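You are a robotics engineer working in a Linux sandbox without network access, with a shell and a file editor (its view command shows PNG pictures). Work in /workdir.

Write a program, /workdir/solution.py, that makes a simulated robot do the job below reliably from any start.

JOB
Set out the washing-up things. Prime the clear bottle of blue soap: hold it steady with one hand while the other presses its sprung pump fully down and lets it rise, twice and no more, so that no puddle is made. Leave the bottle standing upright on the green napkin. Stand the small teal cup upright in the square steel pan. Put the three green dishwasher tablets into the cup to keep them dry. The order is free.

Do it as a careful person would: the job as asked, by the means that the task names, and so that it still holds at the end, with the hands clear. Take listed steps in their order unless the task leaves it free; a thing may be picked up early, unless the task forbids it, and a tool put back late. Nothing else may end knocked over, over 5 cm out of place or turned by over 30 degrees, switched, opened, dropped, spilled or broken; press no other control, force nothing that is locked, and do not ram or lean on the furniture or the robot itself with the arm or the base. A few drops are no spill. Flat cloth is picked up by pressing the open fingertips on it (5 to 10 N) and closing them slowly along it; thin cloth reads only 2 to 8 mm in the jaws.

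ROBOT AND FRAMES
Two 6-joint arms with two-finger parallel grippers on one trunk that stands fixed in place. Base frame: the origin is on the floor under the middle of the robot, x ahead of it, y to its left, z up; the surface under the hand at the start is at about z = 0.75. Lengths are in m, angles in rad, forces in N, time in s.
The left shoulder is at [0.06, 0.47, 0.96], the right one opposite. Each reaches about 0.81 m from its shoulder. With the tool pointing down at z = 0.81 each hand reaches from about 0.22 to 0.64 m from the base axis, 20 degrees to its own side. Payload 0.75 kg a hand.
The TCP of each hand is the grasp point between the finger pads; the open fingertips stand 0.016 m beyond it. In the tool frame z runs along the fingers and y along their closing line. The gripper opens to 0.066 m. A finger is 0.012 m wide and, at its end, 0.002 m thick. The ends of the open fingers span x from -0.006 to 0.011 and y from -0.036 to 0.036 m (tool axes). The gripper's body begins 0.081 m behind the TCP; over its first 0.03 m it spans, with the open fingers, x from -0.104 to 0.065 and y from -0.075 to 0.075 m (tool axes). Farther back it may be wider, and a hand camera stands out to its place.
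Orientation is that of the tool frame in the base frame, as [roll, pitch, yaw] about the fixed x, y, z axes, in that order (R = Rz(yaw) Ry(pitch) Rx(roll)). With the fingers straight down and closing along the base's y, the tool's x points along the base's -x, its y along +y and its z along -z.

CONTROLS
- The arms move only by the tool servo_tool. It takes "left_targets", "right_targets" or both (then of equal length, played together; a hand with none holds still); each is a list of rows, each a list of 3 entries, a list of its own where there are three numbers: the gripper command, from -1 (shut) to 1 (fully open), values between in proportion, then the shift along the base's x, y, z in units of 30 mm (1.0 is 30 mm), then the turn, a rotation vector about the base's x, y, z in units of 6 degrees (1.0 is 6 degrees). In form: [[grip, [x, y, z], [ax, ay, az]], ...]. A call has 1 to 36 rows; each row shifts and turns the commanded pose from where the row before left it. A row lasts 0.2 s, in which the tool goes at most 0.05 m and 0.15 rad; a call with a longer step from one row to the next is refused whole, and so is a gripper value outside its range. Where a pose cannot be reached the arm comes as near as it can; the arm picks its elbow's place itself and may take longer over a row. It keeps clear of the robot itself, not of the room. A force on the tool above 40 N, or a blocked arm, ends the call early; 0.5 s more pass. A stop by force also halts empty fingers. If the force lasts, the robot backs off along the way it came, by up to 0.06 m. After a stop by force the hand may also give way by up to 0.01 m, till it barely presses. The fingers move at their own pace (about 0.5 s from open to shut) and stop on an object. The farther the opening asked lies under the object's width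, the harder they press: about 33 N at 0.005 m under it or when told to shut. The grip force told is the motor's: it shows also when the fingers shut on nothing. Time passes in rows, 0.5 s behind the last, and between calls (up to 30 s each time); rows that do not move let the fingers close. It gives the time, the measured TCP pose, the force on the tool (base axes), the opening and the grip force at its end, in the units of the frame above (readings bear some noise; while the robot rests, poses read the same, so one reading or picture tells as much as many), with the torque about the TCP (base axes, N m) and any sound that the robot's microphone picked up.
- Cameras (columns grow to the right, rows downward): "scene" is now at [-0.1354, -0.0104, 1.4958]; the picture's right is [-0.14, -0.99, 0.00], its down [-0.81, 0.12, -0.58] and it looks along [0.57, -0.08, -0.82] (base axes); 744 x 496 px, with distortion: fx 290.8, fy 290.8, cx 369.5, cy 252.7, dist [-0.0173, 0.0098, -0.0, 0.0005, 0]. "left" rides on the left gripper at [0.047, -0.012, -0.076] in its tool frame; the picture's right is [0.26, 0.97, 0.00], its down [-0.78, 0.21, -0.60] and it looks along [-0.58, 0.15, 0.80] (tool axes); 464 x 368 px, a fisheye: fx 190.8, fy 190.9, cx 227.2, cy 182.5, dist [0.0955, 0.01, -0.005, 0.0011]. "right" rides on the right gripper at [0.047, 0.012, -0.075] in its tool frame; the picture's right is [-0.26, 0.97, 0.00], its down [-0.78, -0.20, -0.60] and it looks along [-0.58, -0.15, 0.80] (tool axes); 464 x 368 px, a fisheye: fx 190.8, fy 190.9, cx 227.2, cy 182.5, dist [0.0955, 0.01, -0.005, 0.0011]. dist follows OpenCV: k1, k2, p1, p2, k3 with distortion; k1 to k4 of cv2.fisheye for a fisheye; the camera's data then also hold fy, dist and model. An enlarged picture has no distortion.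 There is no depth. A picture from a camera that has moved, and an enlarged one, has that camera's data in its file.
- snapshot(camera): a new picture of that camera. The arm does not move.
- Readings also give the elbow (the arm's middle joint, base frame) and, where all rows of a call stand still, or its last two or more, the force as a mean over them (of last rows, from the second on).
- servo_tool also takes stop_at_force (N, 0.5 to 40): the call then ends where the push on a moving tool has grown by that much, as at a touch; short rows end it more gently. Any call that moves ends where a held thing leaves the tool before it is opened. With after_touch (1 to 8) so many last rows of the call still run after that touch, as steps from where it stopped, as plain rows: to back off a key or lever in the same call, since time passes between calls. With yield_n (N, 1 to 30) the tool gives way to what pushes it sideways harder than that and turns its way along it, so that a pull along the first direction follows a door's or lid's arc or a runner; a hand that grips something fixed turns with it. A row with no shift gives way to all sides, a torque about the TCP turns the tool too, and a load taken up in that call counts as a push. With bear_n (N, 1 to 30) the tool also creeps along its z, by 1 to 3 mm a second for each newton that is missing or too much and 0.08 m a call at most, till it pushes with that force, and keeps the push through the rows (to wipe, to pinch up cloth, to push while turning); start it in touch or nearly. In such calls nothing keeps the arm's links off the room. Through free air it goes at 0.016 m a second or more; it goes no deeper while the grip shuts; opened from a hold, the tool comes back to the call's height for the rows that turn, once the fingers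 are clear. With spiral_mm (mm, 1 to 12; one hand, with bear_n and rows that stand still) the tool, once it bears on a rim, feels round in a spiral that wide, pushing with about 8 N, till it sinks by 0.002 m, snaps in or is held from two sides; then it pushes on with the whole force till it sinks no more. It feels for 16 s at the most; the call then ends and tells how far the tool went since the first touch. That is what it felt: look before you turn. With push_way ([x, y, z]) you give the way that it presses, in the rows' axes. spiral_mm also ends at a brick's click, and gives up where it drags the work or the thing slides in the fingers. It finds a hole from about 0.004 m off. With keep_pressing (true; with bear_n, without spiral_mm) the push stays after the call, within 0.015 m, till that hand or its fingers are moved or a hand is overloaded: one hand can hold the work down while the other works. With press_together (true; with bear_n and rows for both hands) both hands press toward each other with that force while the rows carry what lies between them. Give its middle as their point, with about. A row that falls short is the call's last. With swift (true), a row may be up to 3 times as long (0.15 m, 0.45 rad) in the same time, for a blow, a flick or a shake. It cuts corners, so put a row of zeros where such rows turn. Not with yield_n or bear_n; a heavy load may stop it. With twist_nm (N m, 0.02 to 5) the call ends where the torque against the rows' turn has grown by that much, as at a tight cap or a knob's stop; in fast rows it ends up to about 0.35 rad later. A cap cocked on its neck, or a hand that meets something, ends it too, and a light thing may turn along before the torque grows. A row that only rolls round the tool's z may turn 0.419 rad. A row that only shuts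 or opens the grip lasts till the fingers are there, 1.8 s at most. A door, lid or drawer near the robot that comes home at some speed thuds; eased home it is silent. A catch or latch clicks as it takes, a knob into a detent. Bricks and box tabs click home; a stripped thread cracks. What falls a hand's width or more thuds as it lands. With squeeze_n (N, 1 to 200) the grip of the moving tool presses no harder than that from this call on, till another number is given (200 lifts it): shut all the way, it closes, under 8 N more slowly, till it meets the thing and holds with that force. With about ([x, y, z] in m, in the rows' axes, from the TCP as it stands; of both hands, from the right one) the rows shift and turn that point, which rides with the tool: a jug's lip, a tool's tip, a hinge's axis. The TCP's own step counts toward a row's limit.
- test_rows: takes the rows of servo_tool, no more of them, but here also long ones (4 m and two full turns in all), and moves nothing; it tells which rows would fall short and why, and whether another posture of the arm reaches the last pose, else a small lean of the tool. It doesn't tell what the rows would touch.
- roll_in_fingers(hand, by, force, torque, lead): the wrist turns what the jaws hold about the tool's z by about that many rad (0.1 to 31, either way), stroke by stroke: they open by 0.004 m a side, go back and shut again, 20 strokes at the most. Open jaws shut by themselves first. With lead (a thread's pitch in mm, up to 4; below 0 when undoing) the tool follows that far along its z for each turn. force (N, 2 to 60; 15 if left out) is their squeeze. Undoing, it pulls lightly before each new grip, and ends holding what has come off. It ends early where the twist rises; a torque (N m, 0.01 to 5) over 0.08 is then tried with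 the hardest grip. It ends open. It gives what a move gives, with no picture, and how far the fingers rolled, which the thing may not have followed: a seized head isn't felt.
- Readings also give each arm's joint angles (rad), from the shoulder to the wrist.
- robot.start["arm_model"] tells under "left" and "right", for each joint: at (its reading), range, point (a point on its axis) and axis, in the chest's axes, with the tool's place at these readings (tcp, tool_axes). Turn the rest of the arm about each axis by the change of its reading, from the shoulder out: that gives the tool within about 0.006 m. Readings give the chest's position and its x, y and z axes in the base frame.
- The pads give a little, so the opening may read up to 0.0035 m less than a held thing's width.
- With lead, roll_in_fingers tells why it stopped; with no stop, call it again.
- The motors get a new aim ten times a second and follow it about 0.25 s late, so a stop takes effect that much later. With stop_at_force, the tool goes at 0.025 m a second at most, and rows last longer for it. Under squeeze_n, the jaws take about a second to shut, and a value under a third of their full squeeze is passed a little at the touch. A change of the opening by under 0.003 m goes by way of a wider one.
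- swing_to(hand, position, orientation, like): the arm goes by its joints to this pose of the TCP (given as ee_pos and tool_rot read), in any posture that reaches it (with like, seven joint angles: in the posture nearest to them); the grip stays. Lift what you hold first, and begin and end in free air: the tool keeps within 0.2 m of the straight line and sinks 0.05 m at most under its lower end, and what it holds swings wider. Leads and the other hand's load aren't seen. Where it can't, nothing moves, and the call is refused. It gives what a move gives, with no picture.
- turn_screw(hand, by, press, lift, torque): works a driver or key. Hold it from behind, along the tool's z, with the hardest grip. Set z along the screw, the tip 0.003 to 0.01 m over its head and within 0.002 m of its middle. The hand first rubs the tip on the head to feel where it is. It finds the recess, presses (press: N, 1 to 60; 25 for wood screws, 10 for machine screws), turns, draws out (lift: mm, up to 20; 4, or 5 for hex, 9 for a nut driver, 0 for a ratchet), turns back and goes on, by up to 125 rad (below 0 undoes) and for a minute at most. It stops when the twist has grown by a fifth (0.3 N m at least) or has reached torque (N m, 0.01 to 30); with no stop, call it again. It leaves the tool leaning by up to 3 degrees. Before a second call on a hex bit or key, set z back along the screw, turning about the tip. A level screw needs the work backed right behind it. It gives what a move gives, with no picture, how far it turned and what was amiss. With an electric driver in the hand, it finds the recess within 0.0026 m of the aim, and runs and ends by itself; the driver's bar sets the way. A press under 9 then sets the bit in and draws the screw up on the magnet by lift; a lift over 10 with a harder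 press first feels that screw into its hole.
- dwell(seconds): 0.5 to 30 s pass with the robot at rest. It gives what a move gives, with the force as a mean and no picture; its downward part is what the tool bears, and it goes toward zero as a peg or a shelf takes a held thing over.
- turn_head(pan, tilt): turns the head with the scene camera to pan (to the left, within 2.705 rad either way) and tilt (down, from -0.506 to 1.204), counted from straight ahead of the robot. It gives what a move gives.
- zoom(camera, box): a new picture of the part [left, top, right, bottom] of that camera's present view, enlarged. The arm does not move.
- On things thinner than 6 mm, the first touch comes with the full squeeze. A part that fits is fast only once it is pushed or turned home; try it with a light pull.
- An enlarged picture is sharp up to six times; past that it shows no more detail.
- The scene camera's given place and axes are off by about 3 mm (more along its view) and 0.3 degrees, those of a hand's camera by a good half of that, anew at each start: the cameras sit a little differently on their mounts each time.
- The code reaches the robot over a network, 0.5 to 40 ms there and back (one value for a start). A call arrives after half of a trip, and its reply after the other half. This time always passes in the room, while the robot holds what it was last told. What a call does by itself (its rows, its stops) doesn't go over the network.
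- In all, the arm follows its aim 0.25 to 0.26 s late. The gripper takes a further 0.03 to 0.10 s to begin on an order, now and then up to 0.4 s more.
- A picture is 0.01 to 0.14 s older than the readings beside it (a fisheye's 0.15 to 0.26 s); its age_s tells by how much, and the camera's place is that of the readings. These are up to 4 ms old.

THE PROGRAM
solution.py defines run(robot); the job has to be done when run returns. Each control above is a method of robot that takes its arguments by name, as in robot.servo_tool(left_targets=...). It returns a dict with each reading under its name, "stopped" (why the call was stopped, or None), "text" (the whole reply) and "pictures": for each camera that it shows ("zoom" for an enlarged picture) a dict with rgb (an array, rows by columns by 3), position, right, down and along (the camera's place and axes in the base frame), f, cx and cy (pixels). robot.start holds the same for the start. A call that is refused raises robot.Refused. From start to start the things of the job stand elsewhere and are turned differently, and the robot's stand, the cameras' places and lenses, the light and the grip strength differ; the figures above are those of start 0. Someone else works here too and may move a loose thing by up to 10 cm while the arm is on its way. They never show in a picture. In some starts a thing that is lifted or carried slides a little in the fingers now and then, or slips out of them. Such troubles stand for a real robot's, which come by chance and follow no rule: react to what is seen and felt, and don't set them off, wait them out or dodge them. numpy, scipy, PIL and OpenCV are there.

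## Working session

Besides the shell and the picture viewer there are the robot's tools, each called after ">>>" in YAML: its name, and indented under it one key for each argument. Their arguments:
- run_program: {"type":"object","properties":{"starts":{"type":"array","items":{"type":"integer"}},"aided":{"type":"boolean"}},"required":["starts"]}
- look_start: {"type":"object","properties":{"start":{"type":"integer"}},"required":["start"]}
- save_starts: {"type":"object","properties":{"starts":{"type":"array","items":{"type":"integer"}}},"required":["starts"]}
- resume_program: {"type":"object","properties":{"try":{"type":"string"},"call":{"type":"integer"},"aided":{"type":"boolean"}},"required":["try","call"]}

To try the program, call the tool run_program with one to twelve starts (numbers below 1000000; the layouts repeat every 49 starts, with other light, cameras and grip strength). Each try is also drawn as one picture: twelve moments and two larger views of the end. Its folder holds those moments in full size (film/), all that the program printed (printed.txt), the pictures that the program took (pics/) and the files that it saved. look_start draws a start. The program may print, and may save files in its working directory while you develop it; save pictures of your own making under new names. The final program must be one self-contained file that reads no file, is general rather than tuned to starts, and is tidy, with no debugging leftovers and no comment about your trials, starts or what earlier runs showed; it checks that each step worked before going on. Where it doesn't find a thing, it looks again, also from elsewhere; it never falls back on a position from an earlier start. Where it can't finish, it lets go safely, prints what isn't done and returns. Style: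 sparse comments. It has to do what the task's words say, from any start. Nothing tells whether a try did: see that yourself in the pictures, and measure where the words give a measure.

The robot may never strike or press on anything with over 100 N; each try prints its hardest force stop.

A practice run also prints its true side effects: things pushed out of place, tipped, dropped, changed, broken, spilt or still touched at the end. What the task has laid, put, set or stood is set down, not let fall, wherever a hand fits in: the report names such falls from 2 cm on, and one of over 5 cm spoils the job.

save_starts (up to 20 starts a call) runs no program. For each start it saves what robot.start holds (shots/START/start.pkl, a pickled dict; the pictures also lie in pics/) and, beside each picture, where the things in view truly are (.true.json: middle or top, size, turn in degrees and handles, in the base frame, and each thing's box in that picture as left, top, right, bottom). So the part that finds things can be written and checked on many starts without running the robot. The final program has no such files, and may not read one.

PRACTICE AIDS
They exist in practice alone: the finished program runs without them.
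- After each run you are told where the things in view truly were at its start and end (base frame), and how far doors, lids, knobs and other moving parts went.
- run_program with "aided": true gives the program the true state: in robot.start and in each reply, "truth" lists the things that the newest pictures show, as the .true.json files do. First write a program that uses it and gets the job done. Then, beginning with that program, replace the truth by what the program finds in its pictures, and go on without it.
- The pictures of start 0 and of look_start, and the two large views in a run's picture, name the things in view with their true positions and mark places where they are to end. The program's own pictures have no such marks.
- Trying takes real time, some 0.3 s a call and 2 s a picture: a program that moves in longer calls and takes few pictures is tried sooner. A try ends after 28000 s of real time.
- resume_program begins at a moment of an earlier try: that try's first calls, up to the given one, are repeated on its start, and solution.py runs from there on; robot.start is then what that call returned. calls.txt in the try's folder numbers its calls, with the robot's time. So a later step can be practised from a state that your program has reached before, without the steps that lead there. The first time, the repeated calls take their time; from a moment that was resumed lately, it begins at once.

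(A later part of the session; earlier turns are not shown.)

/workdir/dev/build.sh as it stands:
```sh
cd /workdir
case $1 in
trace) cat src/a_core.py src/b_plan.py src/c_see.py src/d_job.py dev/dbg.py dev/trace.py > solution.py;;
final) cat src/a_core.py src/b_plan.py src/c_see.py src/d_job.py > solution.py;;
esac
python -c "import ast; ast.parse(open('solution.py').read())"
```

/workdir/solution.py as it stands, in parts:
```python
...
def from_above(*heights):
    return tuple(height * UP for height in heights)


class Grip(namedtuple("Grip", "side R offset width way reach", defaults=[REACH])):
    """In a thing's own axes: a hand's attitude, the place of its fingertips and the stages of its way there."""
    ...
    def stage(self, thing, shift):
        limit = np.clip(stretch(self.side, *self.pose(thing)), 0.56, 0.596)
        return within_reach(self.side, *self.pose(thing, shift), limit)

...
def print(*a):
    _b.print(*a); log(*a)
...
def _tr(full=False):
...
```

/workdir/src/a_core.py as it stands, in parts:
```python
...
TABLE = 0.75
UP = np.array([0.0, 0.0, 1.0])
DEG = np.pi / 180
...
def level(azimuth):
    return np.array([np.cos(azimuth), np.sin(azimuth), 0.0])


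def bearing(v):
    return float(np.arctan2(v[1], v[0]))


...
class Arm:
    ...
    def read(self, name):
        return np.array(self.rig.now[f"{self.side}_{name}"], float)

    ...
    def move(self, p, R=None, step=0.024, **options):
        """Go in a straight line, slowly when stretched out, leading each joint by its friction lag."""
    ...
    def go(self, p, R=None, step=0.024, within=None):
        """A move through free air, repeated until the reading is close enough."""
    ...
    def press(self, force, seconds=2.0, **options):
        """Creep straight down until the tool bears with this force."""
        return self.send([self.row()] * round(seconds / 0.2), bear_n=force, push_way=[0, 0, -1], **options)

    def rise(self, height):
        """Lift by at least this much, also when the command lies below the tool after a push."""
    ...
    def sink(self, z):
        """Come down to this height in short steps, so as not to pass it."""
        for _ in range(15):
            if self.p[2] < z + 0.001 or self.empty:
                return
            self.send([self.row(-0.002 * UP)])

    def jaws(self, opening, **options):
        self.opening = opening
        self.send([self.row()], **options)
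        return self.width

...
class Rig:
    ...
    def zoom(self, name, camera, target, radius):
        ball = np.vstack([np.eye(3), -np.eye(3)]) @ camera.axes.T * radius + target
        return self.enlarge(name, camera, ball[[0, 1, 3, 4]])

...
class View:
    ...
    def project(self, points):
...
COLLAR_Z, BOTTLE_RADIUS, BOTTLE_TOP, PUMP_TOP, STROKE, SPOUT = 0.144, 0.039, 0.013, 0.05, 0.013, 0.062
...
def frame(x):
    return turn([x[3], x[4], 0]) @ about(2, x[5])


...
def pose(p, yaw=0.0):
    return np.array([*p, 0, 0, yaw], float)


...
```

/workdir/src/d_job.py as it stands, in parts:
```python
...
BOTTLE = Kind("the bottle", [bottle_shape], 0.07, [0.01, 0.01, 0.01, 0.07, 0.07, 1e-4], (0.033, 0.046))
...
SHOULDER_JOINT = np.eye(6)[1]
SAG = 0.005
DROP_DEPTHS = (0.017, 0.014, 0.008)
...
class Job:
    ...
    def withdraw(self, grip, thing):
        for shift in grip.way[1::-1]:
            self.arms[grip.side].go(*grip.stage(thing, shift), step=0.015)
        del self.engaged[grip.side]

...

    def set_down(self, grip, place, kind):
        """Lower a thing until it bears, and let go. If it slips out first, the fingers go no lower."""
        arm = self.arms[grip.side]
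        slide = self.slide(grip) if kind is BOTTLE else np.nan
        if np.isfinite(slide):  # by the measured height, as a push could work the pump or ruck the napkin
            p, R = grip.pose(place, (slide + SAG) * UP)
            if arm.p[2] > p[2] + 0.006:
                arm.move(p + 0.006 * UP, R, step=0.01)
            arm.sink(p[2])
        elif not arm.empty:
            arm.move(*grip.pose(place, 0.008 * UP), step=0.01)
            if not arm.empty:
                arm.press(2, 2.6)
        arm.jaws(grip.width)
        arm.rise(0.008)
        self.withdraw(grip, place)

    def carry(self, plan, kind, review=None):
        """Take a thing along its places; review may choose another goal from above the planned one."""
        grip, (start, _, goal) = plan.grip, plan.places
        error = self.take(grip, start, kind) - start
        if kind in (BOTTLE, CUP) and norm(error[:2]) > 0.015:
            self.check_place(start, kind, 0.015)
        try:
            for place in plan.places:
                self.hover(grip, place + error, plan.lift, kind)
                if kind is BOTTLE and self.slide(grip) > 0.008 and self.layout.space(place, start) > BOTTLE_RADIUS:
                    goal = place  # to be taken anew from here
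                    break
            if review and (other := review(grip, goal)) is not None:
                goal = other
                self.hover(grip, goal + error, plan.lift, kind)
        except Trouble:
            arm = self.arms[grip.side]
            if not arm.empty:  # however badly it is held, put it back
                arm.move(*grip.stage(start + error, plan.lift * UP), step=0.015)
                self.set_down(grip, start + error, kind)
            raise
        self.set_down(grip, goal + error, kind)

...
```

>>> run_program:
  starts: [3100,3101,3102,3103,3104,3105,3106,3107,3108,3109]
  aided: true

```text
start 3100: the program ran to its end; ended at 56 s after 51 calls; force stops 0; side effects: hand soap tipped; hand soap on the floor; hand soap was dropped, not set down; picture: runs/072_start3100/film.png
truly, at the start (base frame, m): hand soap bottle middle [0.5, 0.0, 0.828], turned 180.0 degrees; hand soap pump middle [0.5, 0.004, 0.928], slid to -0.0 (shut 0.0, open 0.013); green napkin middle [0.57, -0.21, 0.75], its own corners [[0.697, -0.041, 0.75], [0.4, -0.083, 0.75], [0.442, -0.38, 0.75], [0.739, -0.338, 0.75]], 100% lying open; brush cup middle [0.45, 0.3, 0.788], turned 180.0 degrees; cakepan top [0.6, 0.19, 0.754], turned 180.0 degrees; dishwasher tablet middle [0.419, 0.112, 0.758], turned 170.0 degrees; dishwasher tablet middle [0.318, 0.052, 0.758], turned 35.0 degrees; dishwasher tablet middle [0.353, 0.116, 0.758], turned 93.0 degrees; bunch of keys middle [0.45, -0.23, 0.754], turned -150.0 degrees
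truly, at the end (base frame, m): hand soap bottle middle [0.117, -0.617, 0.039], turned -33.0 degrees; hand soap pump middle [0.172, -0.534, 0.043], slid to -0.0 (shut 0.0, open 0.013); green napkin middle [0.565, -0.225, 0.751], its own corners [[0.686, -0.073, 0.75], [0.415, -0.086, 0.75], [0.433, -0.381, 0.75], [0.73, -0.349, 0.75]], 96% lying open; brush cup middle [0.45, 0.3, 0.788], turned 180.0 degrees; cakepan top [0.6, 0.19, 0.754], turned 180.0 degrees; dishwasher tablet middle [0.419, 0.112, 0.758], turned 170.0 degrees; dishwasher tablet middle [0.318, 0.052, 0.758], turned 35.0 degrees; dishwasher tablet middle [0.353, 0.116, 0.758], turned 93.0 degrees; bunch of keys middle [0.451, -0.234, 0.754], turned -151.0 degrees
truly, parts that move: hand soap pump slides from 0 (shut) to 13 (open) mm: -0 at the start, -0 to 0.1 on the way, -0 at the end
SINK from 12.0 to 0.9 in 6 foot 750 tilt 1 right [ 573. -212.]
Done.

start 3101: the program ran to its end; ended at 36 s after 40 calls; force stops 0; side effects: none; picture: runs/072_start3101/film.png
truly, at the start (base frame, m): hand soap bottle middle [0.476, -0.044, 0.828], turned 7.0 degrees; hand soap pump middle [0.476, -0.048, 0.928], slid to -0.0 (shut 0.0, open 0.013); green napkin middle [0.57, -0.26, 0.75], its own corners [[0.697, -0.091, 0.75], [0.4, -0.133, 0.75], [0.442, -0.429, 0.75], [0.739, -0.388, 0.75]], 100% lying open; brush cup middle [0.45, 0.25, 0.788], turned 180.0 degrees; cakepan top [0.6, 0.14, 0.754], turned -180.0 degrees; dishwasher tablet middle [0.393, 0.127, 0.758], turned -110.0 degrees; dishwasher tablet middle [0.34, -0.042, 0.758], turned 36.0 degrees; dishwasher tablet middle [0.339, 0.088, 0.758], turned 138.0 degrees; bunch of keys middle [0.45, -0.28,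 0.754], turned -150.0 degrees
truly, at the end (base frame, m): hand soap bottle middle [0.572, -0.259, 0.829], turned 10.0 degrees; hand soap pump middle [0.573, -0.263, 0.929], slid to -0.0 (shut 0.0, open 0.013); green napkin middle [0.57, -0.26, 0.75], its own corners [[0.697, -0.091, 0.75], [0.4, -0.133, 0.75], [0.442, -0.429, 0.75], [0.739, -0.388, 0.75]], 100% lying open; brush cup middle [0.45, 0.25, 0.788], turned 180.0 degrees; cakepan top [0.6, 0.14, 0.754], turned -180.0 degrees; dishwasher tablet middle [0.393, 0.127, 0.758], turned -110.0 degrees; dishwasher tablet middle [0.34, -0.042, 0.758], turned 36.0 degrees; dishwasher tablet middle [0.339, 0.088, 0.758], turned 138.0 degrees; bunch of keys middle [0.45, -0.28, 0.754], turned -150.0 degrees
truly, parts that move: hand soap pump slides from 0 (shut) to 13 (open) mm: -0 at the start, -0 to -0 on the way, -0 at the end
SINK from 4.8 to -0.8 in 3 foot 751 tilt 1 right [ 571. -259.]
Done.

start 3102: the program ran to its end; ended at 42 s after 46 calls; force stops 0; side effects: none; picture: runs/072_start3102/film.png
truly, at the start (base frame, m): hand soap bottle middle [0.559, -0.034, 0.828], turned -167.0 degrees; hand soap pump middle [0.558, -0.03, 0.928], slid to -0.0 (shut 0.0, open 0.013); green napkin middle [0.52, -0.26, 0.75], its own corners [[0.647, -0.091, 0.75], [0.35, -0.133, 0.75], [0.392, -0.43, 0.75], [0.689, -0.388, 0.75]], 100% lying open; brush cup middle [0.4, 0.25, 0.788], turned 180.0 degrees; cakepan top [0.55, 0.14, 0.754], turned 180.0 degrees; dishwasher tablet middle [0.337, 0.07, 0.758], turned -171.0 degrees; dishwasher tablet middle [0.287, 0.011, 0.758], turned -82.0 degrees; dishwasher tablet middle [0.363, -0.012, 0.758], turned -176.0 degrees; cake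 pan middle [0.55, 0.14, 0.772], turned 180.0 degrees
truly, at the end (base frame, m): hand soap bottle middle [0.517, -0.258, 0.829], turned -172.0 degrees; hand soap pump middle [0.517, -0.254, 0.929], slid to -0.0 (shut 0.0, open 0.013); green napkin middle [0.52, -0.26, 0.75], its own corners [[0.647, -0.091, 0.75], [0.35, -0.133, 0.75], [0.392, -0.429, 0.75], [0.689, -0.388, 0.75]], 100% lying open; brush cup middle [0.4, 0.25, 0.788], turned 180.0 degrees; cakepan top [0.55, 0.14, 0.754], turned 180.0 degrees; dishwasher tablet middle [0.337, 0.07, 0.758], turned -171.0 degrees; dishwasher tablet middle [0.287, 0.011, 0.758], turned -82.0 degrees; dishwasher tablet middle [0.363, -0.012, 0.758], turned -176.0 degrees; bunch of keys middle [0.4, -0.28, 0.754], turned -150.0 degrees
truly, parts that move: hand soap pump slides from 0 (shut) to 13 (open) mm: -0 at the start, -0 to -0 on the way, -0 at the end
SINK from 10.8 to -0.0 in 5 foot 750 tilt 1 right [ 519. -259.]
Done.

start 3103: the program ran to its end; ended at 76 s after 76 calls; force stops 0; side effects: none; picture: runs/072_start3103/film.png
truly, at the start (base frame, m): hand soap bottle middle [0.583, 0.059, 0.828], turned 178.0 degrees; hand soap pump middle [0.583, 0.063, 0.928], slid to -0.0 (shut 0.0, open 0.013); green napkin middle [0.52, -0.16, 0.75], its own corners [[0.647, 0.009, 0.75], [0.35, -0.033, 0.75], [0.392, -0.33, 0.75], [0.689, -0.288, 0.75]], 100% lying open; brush cup middle [0.4, 0.35, 0.788], turned 180.0 degrees; cakepan top [0.55, 0.24, 0.754], turned 180.0 degrees; dishwasher tablet middle [0.335, 0.228, 0.758], turned -85.0 degrees; dishwasher tablet middle [0.244, 0.117, 0.758], turned -74.0 degrees; dishwasher tablet middle [0.336, 0.082, 0.758], turned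 96.0 degrees; bunch of keys middle [0.4, -0.18, 0.754], turned -150.0 degrees
truly, at the end (base frame, m): hand soap bottle middle [0.538, -0.155, 0.829], turned 149.0 degrees; hand soap pump middle [0.54, -0.151, 0.929], slid to -0.0 (shut 0.0, open 0.013); green napkin middle [0.52, -0.16, 0.75], its own corners [[0.647, 0.009, 0.75], [0.35, -0.033, 0.75], [0.392, -0.33, 0.75], [0.689, -0.288, 0.75]], 100% lying open; brush cup middle [0.4, 0.35, 0.788], turned 180.0 degrees; cakepan top [0.55, 0.24, 0.754], turned 180.0 degrees; dishwasher tablet middle [0.335, 0.228, 0.758], turned -85.0 degrees; dishwasher tablet middle [0.244, 0.117, 0.758], turned -74.0 degrees; dishwasher tablet middle [0.336, 0.082, 0.758], turned 96.0 degrees; bunch of keys middle [0.4, -0.18, 0.754], turned -150.0 degrees
truly, parts that move: hand soap pump slides from 0 (shut) to 13 (open) mm: -0 at the start, -0 to 0.5 on the way, -0 at the end
SINK from 11.1 to 0.6 in 5 foot 753 tilt 0 left [302. -53.]
SINK from 7.4 to 0.7 in 4 foot 751 tilt 6 right [ 532. -158.]
Done.

start 3104: the program ran to its end; ended at 37 s after 39 calls; force stops 0; side effects: none; picture: runs/072_start3104/film.png
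truly, at the start (base frame, m): hand soap bottle middle [0.478, -0.038, 0.828], turned -94.0 degrees; hand soap pump middle [0.474, -0.038, 0.928], slid to -0.0 (shut 0.0, open 0.013); green napkin middle [0.57, -0.26, 0.75], its own corners [[0.697, -0.091, 0.75], [0.4, -0.133, 0.75], [0.442, -0.43, 0.75], [0.739, -0.388, 0.75]], 100% lying open; brush cup middle [0.45, 0.25, 0.788], turned 180.0 degrees; cakepan top [0.6, 0.14, 0.754], turned 180.0 degrees; dishwasher tablet middle [0.325, 0.123, 0.758], turned -61.0 degrees; dishwasher tablet middle [0.34, 0.048, 0.758], turned -27.0 degrees; dishwasher tablet middle [0.389, -0.011, 0.758], turned -78.0 degrees; bunch of keys middle [0.45, -0.28, 0.754], turned -150.0 degrees
truly, at the end (base frame, m): hand soap bottle middle [0.576, -0.268, 0.829], turned -111.0 degrees; hand soap pump middle [0.572, -0.267, 0.929], slid to -0.0 (shut 0.0, open 0.013); green napkin middle [0.569, -0.26, 0.75], its own corners [[0.697, -0.091, 0.75], [0.4, -0.133, 0.75], [0.442, -0.43, 0.75], [0.739, -0.388, 0.75]], 100% lying open; brush cup middle [0.45, 0.25, 0.788], turned 180.0 degrees; cakepan top [0.6, 0.14, 0.754], turned 180.0 degrees; dishwasher tablet middle [0.325, 0.123, 0.758], turned -61.0 degrees; dishwasher tablet middle [0.34, 0.048, 0.758], turned -27.0 degrees; dishwasher tablet middle [0.389, -0.011, 0.758], turned -78.0 degrees; bunch of keys middle [0.45, -0.28, 0.754], turned -150.0 degrees
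truly, parts that move: hand soap pump slides from 0 (shut) to 13 (open) mm: -0 at the start, -0 to -0 on the way, -0 at the end
SINK from 12.1 to 0.3 in 5 foot 751 tilt 2 right [ 575. -266.]
Done.

start 3105: the program ran to its end; ended at 68 s after 72 calls; force stops 0; side effects: none; picture: runs/072_start3105/film.png
truly, at the start (base frame, m): hand soap bottle middle [0.498, -0.028, 0.828], turned 23.0 degrees; hand soap pump middle [0.5, -0.032, 0.928], slid to -0.0 (shut 0.0, open 0.013); green napkin middle [0.52, -0.26, 0.75], its own corners [[0.647, -0.091, 0.75], [0.35, -0.133, 0.75], [0.392, -0.43, 0.75], [0.689, -0.388, 0.75]], 100% lying open; brush cup middle [0.4, 0.25, 0.788], turned 180.0 degrees; cakepan top [0.55, 0.14, 0.754], turned 180.0 degrees; dishwasher tablet middle [0.402, 0.144, 0.758], turned 33.0 degrees; dishwasher tablet middle [0.326, 0.112, 0.758], turned 177.0 degrees; dishwasher tablet middle [0.377, -0.011, 0.758], turned -178.0 degrees; bunch of keys middle [0.4, -0.28, 0.754], turned -150.0 degrees
truly, at the end (base frame, m): hand soap bottle middle [0.516, -0.26, 0.829], turned 29.0 degrees; hand soap pump middle [0.518, -0.264, 0.929], slid to -0.0 (shut 0.0, open 0.013); green napkin middle [0.519, -0.26, 0.75], its own corners [[0.647, -0.091, 0.75], [0.35, -0.133, 0.75], [0.392, -0.43, 0.75], [0.689, -0.388, 0.75]], 100% lying open; brush cup middle [0.4, 0.25, 0.788], turned 180.0 degrees; cakepan top [0.55, 0.14, 0.754], turned 180.0 degrees; dishwasher tablet middle [0.402, 0.144, 0.758], turned 33.0 degrees; dishwasher tablet middle [0.326, 0.112, 0.758], turned 177.0 degrees; dishwasher tablet middle [0.377, -0.011, 0.758], turned -178.0 degrees; bunch of keys middle [0.4, -0.28, 0.754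], turned -150.0 degrees
truly, parts that move: hand soap pump slides from 0 (shut) to 13 (open) mm: -0 at the start, -0 to 0.1 on the way, -0 at the end
STOP call 26 stopped in row 1 (right hand): the held thing left the tool; the comma
Looking again: the right arm was stopped: stopped in row 1 (right hand): the held thing left the tool; the commanded pose is now the measured one.
SINK from 8.1 to 1.0 in 3 foot 754 tilt 0 right [ 515. -260.]
Done.

start 3106: the program ran to its end; ended at 39 s after 41 calls; force stops 0; side effects: none; picture: runs/072_start3106/film.png
truly, at the start (base frame, m): hand soap bottle middle [0.453, -0.027, 0.828], turned 83.0 degrees; hand soap pump middle [0.457, -0.027, 0.928], slid to -0.0 (shut 0.0, open 0.013); green napkin middle [0.52, -0.26, 0.75], its own corners [[0.647, -0.091, 0.75], [0.35, -0.133, 0.75], [0.392, -0.429, 0.75], [0.689, -0.388, 0.75]], 100% lying open; brush cup middle [0.4, 0.25, 0.788], turned 180.0 degrees; cakepan top [0.55, 0.14, 0.754], turned -180.0 degrees; dishwasher tablet middle [0.337, 0.14, 0.758], turned -84.0 degrees; dishwasher tablet middle [0.339, 0.062, 0.758], turned -103.0 degrees; dishwasher tablet middle [0.354, -0.019, 0.758], turned -55.0 degrees; cake pan middle [0.55, 0.14, 0.772], turned -180.0 degrees; bunch of keys middle [0.4, -0.28, 0.754], turned -150.0 degrees
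truly, at the end (base frame, m): hand soap bottle middle [0.521, -0.262, 0.829], turned 70.0 degrees; hand soap pump middle [0.525, -0.263, 0.929], slid to -0.0 (shut 0.0, open 0.013); green napkin middle [0.52, -0.26, 0.75], its own corners [[0.647, -0.091, 0.75], [0.35, -0.133, 0.75], [0.392, -0.429, 0.75], [0.689, -0.388, 0.75]], 100% lying open; brush cup middle [0.4, 0.25, 0.788], turned 180.0 degrees; cakepan top [0.55, 0.14, 0.754], turned -180.0 degrees; dishwasher tablet middle [0.337, 0.14, 0.758], turned -84.0 degrees; dishwasher tablet middle [0.339, 0.062, 0.758], turned -103.0 degrees; dishwasher tablet middle [0.354, -0.019, 0.758], turned -55.0 degrees; bunch of keys middle [0.4, -0.28, 0.754], turned -150.0 degrees
truly, parts that move: hand soap pump slides from 0 (shut) to 13 (open) mm: -0 at the start, -0 to 0.3 on the way, -0 at the end
SINK from 10.8 to 0.5 in 5 foot 751 tilt 1 right [ 521. -262.]
Done.

start 3107: the program ran to its end; ended at 44 s after 45 calls; force stops 0; side effects: none; picture: runs/072_start3107/film.png
truly, at the start (base frame, m): hand soap bottle middle [0.467, 0.037, 0.828], turned 90.0 degrees; hand soap pump middle [0.471, 0.037, 0.928], slid to -0.0 (shut 0.0, open 0.013); green napkin middle [0.52, -0.21, 0.75], its own corners [[0.647, -0.041, 0.75], [0.35, -0.083, 0.75], [0.392, -0.379, 0.75], [0.689, -0.338, 0.75]], 100% lying open; brush cup middle [0.4, 0.3, 0.788], turned 180.0 degrees; cakepan top [0.55, 0.19, 0.754], turned -180.0 degrees; dishwasher tablet middle [0.413, 0.173, 0.758], turned 35.0 degrees; dishwasher tablet middle [0.371, -0.015, 0.758], turned -79.0 degrees; dishwasher tablet middle [0.35, 0.054, 0.758], turned 40.0 degrees
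truly, at the end (base frame, m): hand soap bottle middle [0.523, -0.21, 0.829], turned 71.0 degrees; hand soap pump middle [0.527, -0.211, 0.929], slid to -0.0 (shut 0.0, open 0.013); green napkin middle [0.52, -0.21, 0.75], its own corners [[0.647, -0.041, 0.75], [0.35, -0.083, 0.75], [0.392, -0.379, 0.75], [0.689, -0.338, 0.75]], 100% lying open; brush cup middle [0.4, 0.3, 0.788], turned 180.0 degrees; cakepan top [0.55, 0.19, 0.754], turned -180.0 degrees; dishwasher tablet middle [0.413, 0.173, 0.758], turned 35.0 degrees; dishwasher tablet middle [0.371, -0.015, 0.758], turned -79.0 degrees; dishwasher tablet middle [0.35, 0.054, 0.758], turned 40.0 degrees; bunch of keys middle [0.4, -0.23, 0.754], turned -150.0 degrees
truly, parts that move: hand soap pump slides from 0 (shut) to 13 (open) mm: -0 at the start, -0 to 0.3 on the way, -0 at the end
SINK from 9.7 to 0.3 in 5 foot 751 tilt 2 right [ 525. -210.]
Done.

start 3108: the program ran to its end; ended at 37 s after 40 calls; force stops 0; side effects: none; picture: runs/072_start3108/film.png
truly, at the start (base frame, m): hand soap bottle middle [0.483, -0.035, 0.828], turned -89.0 degrees; hand soap pump middle [0.479, -0.035, 0.928], slid to -0.0 (shut 0.0, open 0.013); green napkin middle [0.52, -0.26, 0.75], its own corners [[0.647, -0.091, 0.75], [0.35, -0.133, 0.75], [0.392, -0.43, 0.75], [0.689, -0.388, 0.75]], 100% lying open; brush cup middle [0.4, 0.25, 0.788], turned 180.0 degrees; cakepan top [0.55, 0.14, 0.754], turned 180.0 degrees; dishwasher tablet middle [0.363, 0.14, 0.758], turned 86.0 degrees; dishwasher tablet middle [0.333, 0.066, 0.758], turned 32.0 degrees; dishwasher tablet middle [0.389, 0.025, 0.758], turned 169.0 degrees; bunch of keys middle [0.4, -0.28, 0.754], turned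 -150.0 degrees; cake pan middle [0.55, 0.14, 0.772], turned 180.0 degrees
truly, at the end (base frame, m): hand soap bottle middle [0.52, -0.262, 0.829], turned -131.0 degrees; hand soap pump middle [0.517, -0.259, 0.929], slid to -0.0 (shut 0.0, open 0.013); green napkin middle [0.519, -0.26, 0.75], its own corners [[0.647, -0.091, 0.75], [0.35, -0.133, 0.75], [0.392, -0.43, 0.75], [0.689, -0.388, 0.75]], 100% lying open; brush cup middle [0.4, 0.25, 0.788], turned 180.0 degrees; cakepan top [0.55, 0.14, 0.754], turned 180.0 degrees; dishwasher tablet middle [0.363, 0.14, 0.758], turned 86.0 degrees; dishwasher tablet middle [0.333, 0.066, 0.758], turned 32.0 degrees; dishwasher tablet middle [0.389, 0.025, 0.758], turned 169.0 degrees; bunch of keys middle [0.4, -0.28, 0.754], turned -150.0 degrees
truly, parts that move: hand soap pump slides from 0 (shut) to 13 (open) mm: -0 at the start, -0 to 0.3 on the way, -0 at the end
SINK from 9.3 to 0.7 in 4 foot 753 tilt 1 right [ 518. -262.]
Done.

start 3109: the program ran to its end; ended at 50 s after 55 calls; force stops 0; side effects: none; picture: runs/072_start3109/film.png
truly, at the start (base frame, m): hand soap bottle middle [0.543, 0.01, 0.828], turned -5.0 degrees; hand soap pump middle [0.543, 0.006, 0.928], slid to -0.0 (shut 0.0, open 0.013); green napkin middle [0.52, -0.21, 0.75], its own corners [[0.647, -0.041, 0.75], [0.35, -0.083, 0.75], [0.392, -0.379, 0.75], [0.689, -0.338, 0.75]], 100% lying open; brush cup middle [0.4, 0.3, 0.788], turned 180.0 degrees; cakepan top [0.55, 0.19, 0.754], turned -180.0 degrees; dishwasher tablet middle [0.417, 0.158, 0.758], turned 67.0 degrees; dishwasher tablet middle [0.314, 0.154, 0.758], turned 38.0 degrees; dishwasher tablet middle [0.321, 0.076,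 0.758], turned -99.0 degrees; cake pan middle [0.55, 0.19, 0.772], turned -180.0 degrees
truly, at the end (base frame, m): hand soap bottle middle [0.531, -0.213, 0.829], turned -8.0 degrees; hand soap pump middle [0.531, -0.217, 0.929], slid to -0.0 (shut 0.0, open 0.013); green napkin middle [0.519, -0.21, 0.75], its own corners [[0.647, -0.041, 0.75], [0.35, -0.083, 0.75], [0.392, -0.38, 0.75], [0.688, -0.338, 0.75]], 100% lying open; brush cup middle [0.4, 0.3, 0.788], turned 180.0 degrees; cakepan top [0.55, 0.19, 0.754], turned -180.0 degrees; dishwasher tablet middle [0.417, 0.158, 0.758], turned 67.0 degrees; dishwasher tablet middle [0.314, 0.154, 0.758], turned 38.0 degrees; dishwasher tablet middle [0.321, 0.076, 0.758], turned -99.0 degrees; bunch of keys middle [0.4, -0.23, 0.754], turned -150.0 degrees
truly, parts that move: hand soap pump slides from 0 (shut) to 13 (open) mm: -0 at the start, -0 to 0.9 on the way, -0 at the end
SINK from 8.2 to 1.1 in 15 foot 750 tilt 1 right [ 531. -214.]
Done.
```

```bash
cd /workdir; grep -v " see \|INHAND" runs/072_start3100/trace.txt | tail -32 | cut -c1-190 | head -24
```

```text
CARRY t=4 call 6 the bottle right lift 0.025 to [ 574.8 -216.3] turn -11
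 r jaws[0.06] c7 p [ 282.2 -398.8 1095.1] w 59.9 g 0.1 F [10.5  5.   7.5] | 
 r go c9 off [ 0.6 -0.2 -0.1] w 59.9 | pan 600 190 750 t0
 r go c11 off [-1.9  0.6  0.6] w 59.9 | 
 r go c13 off [-0.5 -1.4 -1.2] w 59.9 | 
 r go c15 off [-1.4  0.6  0.9] w 59.9 | 
 r go c17 off [ 1.3 -1.3  1. ] w 59.9 | 
  FINAL bot err [-1.7 -1.4 -2.3] q 0.76 pitch 41 stretch 0.533
 r jaws[0.0] c19 p [501.6   0.8 921.9] w 37.5 g 33.3 F [-0.6  1.6  7.6] | bot 501 0 750 t1; pump 0.1
 r go c21 off [ 0.6  1.  -1.3] w 37.5 | bot 499 2 773 t1
  HOVER off [ 0.6  1.  -1.3] stretch 0.538 dt 1.8
  SLIDE -4.3 c22 z 944.1 w 37.5 | 
 r go c24 off [-0.1 -1.5  4.8] w 37.5 | bot 535 -106 778 t0
  HOVER off [-0.1 -1.5  4.8] stretch 0.500 dt 3.0
  SLIDE -2.3 c25 z 950.2 w 37.5 | 
 r go c26 off [-1.7  0.8 -1.9] w 37.5 | bot 567 -209 770 t1
  HOVER off [-1.7  0.8 -1.9] stretch 0.483 dt 2.3
  SLIDE -2.6 c27 z 943.6 w 37.5 | 
  SLIDE -2.7 c28 z 943.6 w 37.5 | 
SINK from 12.0 to 0.9 in 6 foot 750 tilt 1 right [ 573. -212.]
 r jaws[0.06] c36 p [ 572.3 -210.   923.7] w 59.6 g 0.0 F [6.8 0.7 4.2] | bot 573 -212 750 t0
 r rise[0.008] c40 p [ 568.9 -211.7  935.8] w 59.6 g 0.3 F [ -1.4  -0.3 -14.1] | bot 603 -221 749 t14; nap 565 -225 0.96; key 451 -234 748 t4
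 r go c41 off [-0.5  1.9  0.6] w 59.6 | bot 601 -212 787 t12
 r go c42 off [ 2.4 -0.3 -0.5] w 59.6 | bot 602 -214 822 t12
```

View /workdir/runs/072_start3100/film.png

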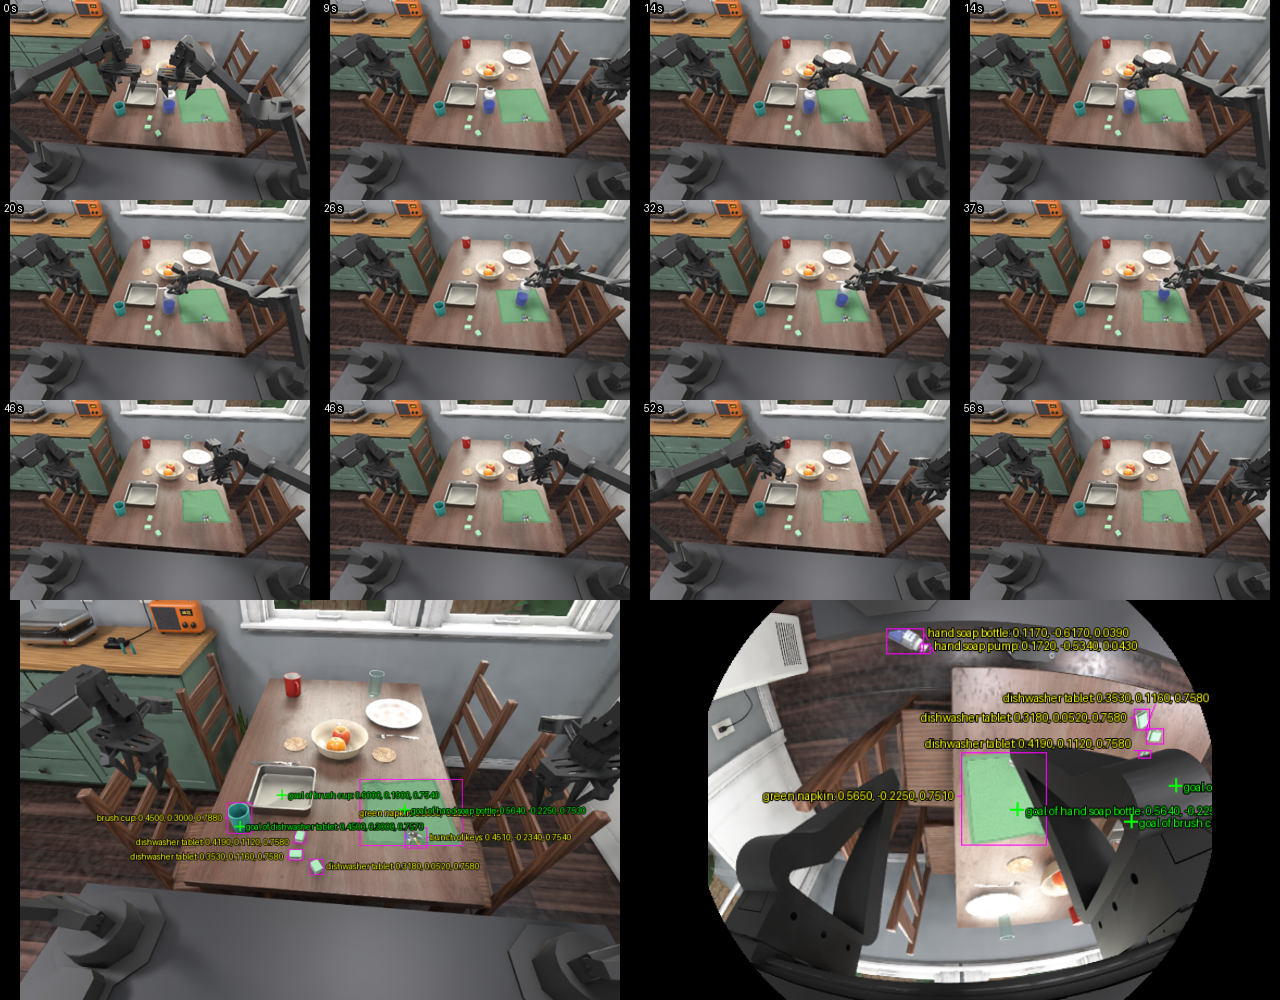

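```bash
cd /workdir; cat > dev/e26.py <<'E'

def run(robot):
    start = dict(robot.dwell(seconds=0.5))
    T={t['name']:t for t in start.get('truth',[])}
    b=T['hand soap bottle']; print(b['centre'],b['tilt'],b['yaw'],T['hand soap pump']['centre'],start['right_ee_pos'],start['right_tool_rot'],start['right_grip_width'])
    ims=[robot.snapshot(camera='right')['pictures']['right']['rgb']]
    v=View(robot.snapshot(camera='scene')['pictures']['scene']); x,y=v.project(np.array(T['hand soap pump']['centre']))[0]
    ims.append(robot.zoom(camera='scene',box=[int(x-45),int(y-35),int(x+45),int(y+45)])['pictures']['zoom']['rgb'])
    cv2.imwrite('both.png',np.hstack([cv2.resize(np.asarray(i)[:,:,::-1],(640,540)) for i in ims]))
E
cat src/a_core.py dev/e26.py > solution.py
```

```text
(no output)
```

>>> resume_program:
  try: "072_start3100"
  call: 41
  aided: true

```text
start 3100: the program ran to its end; ended at 39 s after 4 calls; force stops 0; side effects: hand soap pump is still touched; picture: runs/073_start3100/film.png
truly, at the start (base frame, m): hand soap bottle middle [0.5, 0.0, 0.828], turned 180.0 degrees; hand soap pump middle [0.5, 0.004, 0.928], slid to -0.0 (shut 0.0, open 0.013); green napkin middle [0.57, -0.21, 0.75], its own corners [[0.697, -0.041, 0.75], [0.4, -0.083, 0.75], [0.442, -0.38, 0.75], [0.739, -0.338, 0.75]], 100% lying open; brush cup middle [0.45, 0.3, 0.788], turned 180.0 degrees; cakepan top [0.6, 0.19, 0.754], turned 180.0 degrees; dishwasher tablet middle [0.419, 0.112, 0.758], turned 170.0 degrees; dishwasher tablet middle [0.318, 0.052, 0.758], turned 35.0 degrees; dishwasher tablet middle [0.353, 0.116, 0.758], turned 93.0 degrees; bunch of keys middle [0.45, -0.23, 0.754], turned -150.0 degrees
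truly, at the end (base frame, m): hand soap bottle middle [0.601, -0.213, 0.875], turned 161.0 degrees; hand soap pump middle [0.584, -0.197, 0.972], slid to -0.0 (shut 0.0, open 0.013); green napkin middle [0.565, -0.225, 0.751], its own corners [[0.686, -0.073, 0.75], [0.415, -0.086, 0.75], [0.433, -0.381, 0.75], [0.73, -0.349, 0.75]], 96% lying open; brush cup middle [0.45, 0.3, 0.788], turned 180.0 degrees; cakepan top [0.6, 0.19, 0.754], turned 180.0 degrees; dishwasher tablet middle [0.419, 0.112, 0.758], turned 170.0 degrees; dishwasher tablet middle [0.318, 0.052, 0.758], turned 35.0 degrees; dishwasher tablet middle [0.353, 0.116, 0.758], turned 93.0 degrees; bunch of keys middle [0.451, -0.234, 0.754], turned -151.0 degrees; cork coaster middle [0.85, -0.17, 0.753], turned 180.0 degrees; orange middle [0.834, 0.021, 0.793], turned -180.0 degrees; fruit bowl middle [0.87, 0.01, 0.788], turned 180.0 degrees; apple middle [0.906, 0.003, 0.793], turned 178.0 degrees
truly, parts that move: hand soap pump slides from 0 (shut) to 13 (open) mm: -0 at the start, -0 to 0.1 on the way, -0 at the end
[0.603, -0.214, 0.875] 14 161.0 [0.584, -0.197, 0.971] [0.5696, -0.2054, 0.9718] [-3.1, 0.852, -1.888] 0.0596
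```

View /workdir/runs/073_start3100/both.png

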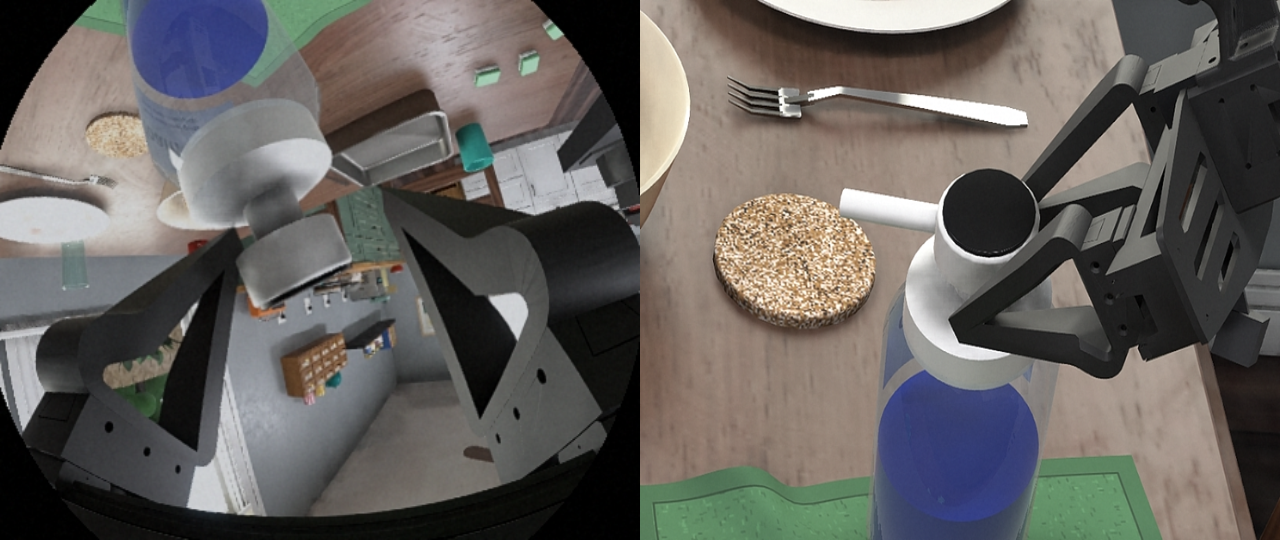

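```bash
cd /workdir; python - <<'E'
s=open('src/a_core.py').read()
s=s.replace('''        for _ in range(15):
            if self.p[2] < z + 0.001 or self.empty:''','''        for _ in range(int((self.p[2] - z) / 0.002) + 3):
            if self.p[2] < z + 0.001 or self.empty:''')
open('src/a_core.py','w').write(s)
s=open('src/d_job.py').read()
old=s[s.index('    def set_down('):s.index('    def carry(')]
new='''    def lower(self, grip, place, kind):
        """Bring a thing down to its place. If it slips out first, the fingers go no lower."""
        arm = self.arms[grip.side]
        slide = self.slide(grip) if kind is BOTTLE else np.nan
        if np.isfinite(slide):  # by the measured height, as a push could work the pump or ruck the napkin
            p, R = grip.pose(place, (slide + SAG) * UP)
            if arm.p[2] > p[2] + 0.006:
                arm.move(p + 0.006 * UP, R, step=0.01)
            arm.sink(p[2])
        elif not arm.empty:
            arm.move(*grip.pose(place, 0.008 * UP), step=0.01)
            if not arm.empty:
                arm.press(2, 2.6)

    def set_down(self, grip, place, kind):
        """The bottle's head can catch on a rising finger, so the jaws feel whether it has come along."""
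        arm = self.arms[grip.side]
        for _ in range(3):
            self.lower(grip, place, kind)
            arm.jaws(grip.width)
            if kind is not BOTTLE:
                arm.rise(0.008)
                break
            arm.go(*grip.stage(place, grip.way[1]), step=0.015, within=0.008)
            if arm.jaws(0.0) < 0.01:
                break
        self.withdraw(grip, place)

'''
s=s.replace(old,new).replace("SAG = 0.005","SAG = 0.008")
open('src/d_job.py','w').write(s)
E
cat > dev/hooked.py <<'E'

PRESSES, STOWED = 2, 0
def run(robot):
    start = dict(robot.dwell(seconds=0.5)); start['pictures'] = {}
    for cam in ('scene', 'left', 'right'):
        start['pictures'][cam] = robot.snapshot(camera=cam)['pictures'][cam]
    class Proxy:
        def __getattr__(s, n): return start if n == 'start' else getattr(robot, n)
    job = Job(Proxy()); arm = job.rig.right; arm.opening = 0.06
    place = pose([0.572, -0.212, TABLE + COLLAR_Z], 79 * DEG)
    pitch = np.arcsin(-arm.R[2, 2]); R = frame(place).T @ arm.R
    height = BOTTLE_TOP + 0.005 + 0.005 * abs(np.cos(pitch))
    grip = Grip('right', R, height * UP + (0.033 - height) / np.tan(pitch) * level(bearing(R[:, 2])), 0.06, from_above(0.085, 0.05, 0.025, 0.01))
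    place[:3] += arm.p - grip.pose(place, 0.05 * UP)[0]
    job.engaged['right'] = (grip, place)
    print('width', arm.jaws(0.0), _tr(True))
    job.set_down(grip, place, BOTTLE)
    print(open('trace.txt').read()[:1800])
E
sh dev/build.sh trace; cat dev/hooked.py >> solution.py
```

```text
(no output)
```

>>> resume_program:
  try: "072_start3100"
  call: 41
  aided: true

```text
start 3100: the program ran to its end; ended at 63 s after 20 calls; force stops 0; side effects: none; picture: runs/074_start3100/film.png
truly, at the start (base frame, m): hand soap bottle middle [0.5, 0.0, 0.828], turned 180.0 degrees; hand soap pump middle [0.5, 0.004, 0.928], slid to -0.0 (shut 0.0, open 0.013); green napkin middle [0.57, -0.21, 0.75], its own corners [[0.697, -0.041, 0.75], [0.4, -0.083, 0.75], [0.442, -0.38, 0.75], [0.739, -0.338, 0.75]], 100% lying open; brush cup middle [0.45, 0.3, 0.788], turned 180.0 degrees; cakepan top [0.6, 0.19, 0.754], turned 180.0 degrees; dishwasher tablet middle [0.419, 0.112, 0.758], turned 170.0 degrees; dishwasher tablet middle [0.318, 0.052, 0.758], turned 35.0 degrees; dishwasher tablet middle [0.353, 0.116, 0.758], turned 93.0 degrees; bunch of keys middle [0.45, -0.23, 0.754], turned -150.0 degrees
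truly, at the end (base frame, m): hand soap bottle middle [0.624, -0.227, 0.829], turned 162.0 degrees; hand soap pump middle [0.625, -0.223, 0.929], slid to -0.0 (shut 0.0, open 0.013); green napkin middle [0.565, -0.225, 0.751], its own corners [[0.686, -0.073, 0.75], [0.415, -0.086, 0.75], [0.433, -0.381, 0.75], [0.73, -0.349, 0.75]], 95% lying open; brush cup middle [0.45, 0.3, 0.788], turned 180.0 degrees; cakepan top [0.6, 0.19, 0.754], turned 180.0 degrees; dishwasher tablet middle [0.419, 0.112, 0.758], turned 170.0 degrees; dishwasher tablet middle [0.318, 0.052, 0.758], turned 35.0 degrees; dishwasher tablet middle [0.353, 0.116, 0.758], turned 93.0 degrees; bunch of keys middle [0.451, -0.234, 0.754], turned -151.0 degrees; cork coaster middle [0.85, -0.17, 0.753], turned 180.0 degrees; orange middle [0.834, 0.021, 0.793], turned -180.0 degrees; fruit bowl middle [0.87, 0.01, 0.788], turned 180.0 degrees
truly, parts that move: hand soap pump slides from 0 (shut) to 13 (open) mm: -0 at the start, -0 to 0.7 on the way, -0 at the end
width 0.0403 bot 596 -210 788 t15; pump 0.0; nap 565 -225 0.96; cup 450 300 750 t0; tab 419 112 750 t0; tab 318 52 750 t0; tab 353 116 750 t0; key 451 -234 748 t4
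 r jaws[0.0] c1 p [ 569.3 -205.3  972.8] w 40.3 g 33.2 F [ 3.5 -1.4 -4.8] | bot 596 -210 788 t15; pump 0.0; nap 565 -225 0.96; cup 450 300 750 t0; tab 419 112 750 t0; tab 318 52 750 t0; tab 353 116 750 t0; key 451 -234 748 t4
width 0.0403 bot 596 -210 788 t15; pump 0.0; nap 565 -225 0.96; cup 450 300 750 t0; tab 419 112 750 t0; tab 318 52 750 t0; tab 353 116 750 t0; key 451 -234 748 t4
  d001 see bot jump [40.1  1.7 -2. ] lean/yaw [-0.2 -3.6 -0. ] RETRY11 q 0.27
  d002 see bot jump [-15.5   7.8  -4.1] lean/yaw [-17.7   5.6   0. ] RETRY11 q 0.29
  d003 see bot jump [ -2.7 -10.1  12.1] lean/yaw [20.2 -7.1  0. ] RETRY11 q 0.22
  SLIDE nan c2 z 972.8 w 40.3 | 
 r press[2.0, 2.6] c4 p [ 569.2 -203.9  932.6] w 40.3 g 32.9 F [-1.6 -1.4  7. ] | bot 600 -210 749 t17; pump 0.7; pan 600 190 750 t0
 r jaws[0.06] c5 p [ 569.4 -204.3  930.5] w 60.2 g 0.8 F [5.8 0.9 6.7] | bot 604 -211 748 t13
 r go c7 off [0.8 1.7 0.2] w 60.2 | bot 607 -212 787 t15
 r jaws[0.0] c8 p [ 570.9 -203.1  974.3] w 39.5 g 33.1 F [ 3.   1.6 -5.2] | bot 596 -208 789 t14
  d004 see bot jump [41.5  3.8 -2.2] lean/yaw [-1.5 -1.5 -0. ] RETRY11 q 0.27
  d005 see bot jump [-15.2  -1.6  -1.6] lean/yaw [-16.1   5.6  -0. ] RETRY11 q 0.26
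  d006 see bot jump [-3.5 -9.6 12.5] lean/yaw [20.4 -6.6  0. ] RETRY11 q 0.26
  SLIDE nan c9 z 974.3 w 39.5 | 
 r press[2.0, 2.6] c11 p [ 568.8 -205.5  933.4] w 39.5 g 32.4 F [3.5 0.5 3.7] | bot 595 -211 748 t15
 r jaws[0.06] c12 p [ 569.2 -205.9  933.1] w 59.6 g 0.5 F [4.  1.3 3.6] | bot 599 -213 748 t12
 r go c13 off [ 3.1  0.  -2.2] w 59.6 | bot 620 -224 750 t1; nap 565 -225 0.95
 r jaws[0.0] c14 p [ 572.1 -205.1  971.5] w 0.0 g 23.5 F [-3.1  0.8 -9.3] | bot 624 -227 750 t0
 r go c15 off [-0.3 -0.8 -0.4] w 0.0 | 
 r go c16 off [0.8 0.1 0.3] w 0.0 |
```

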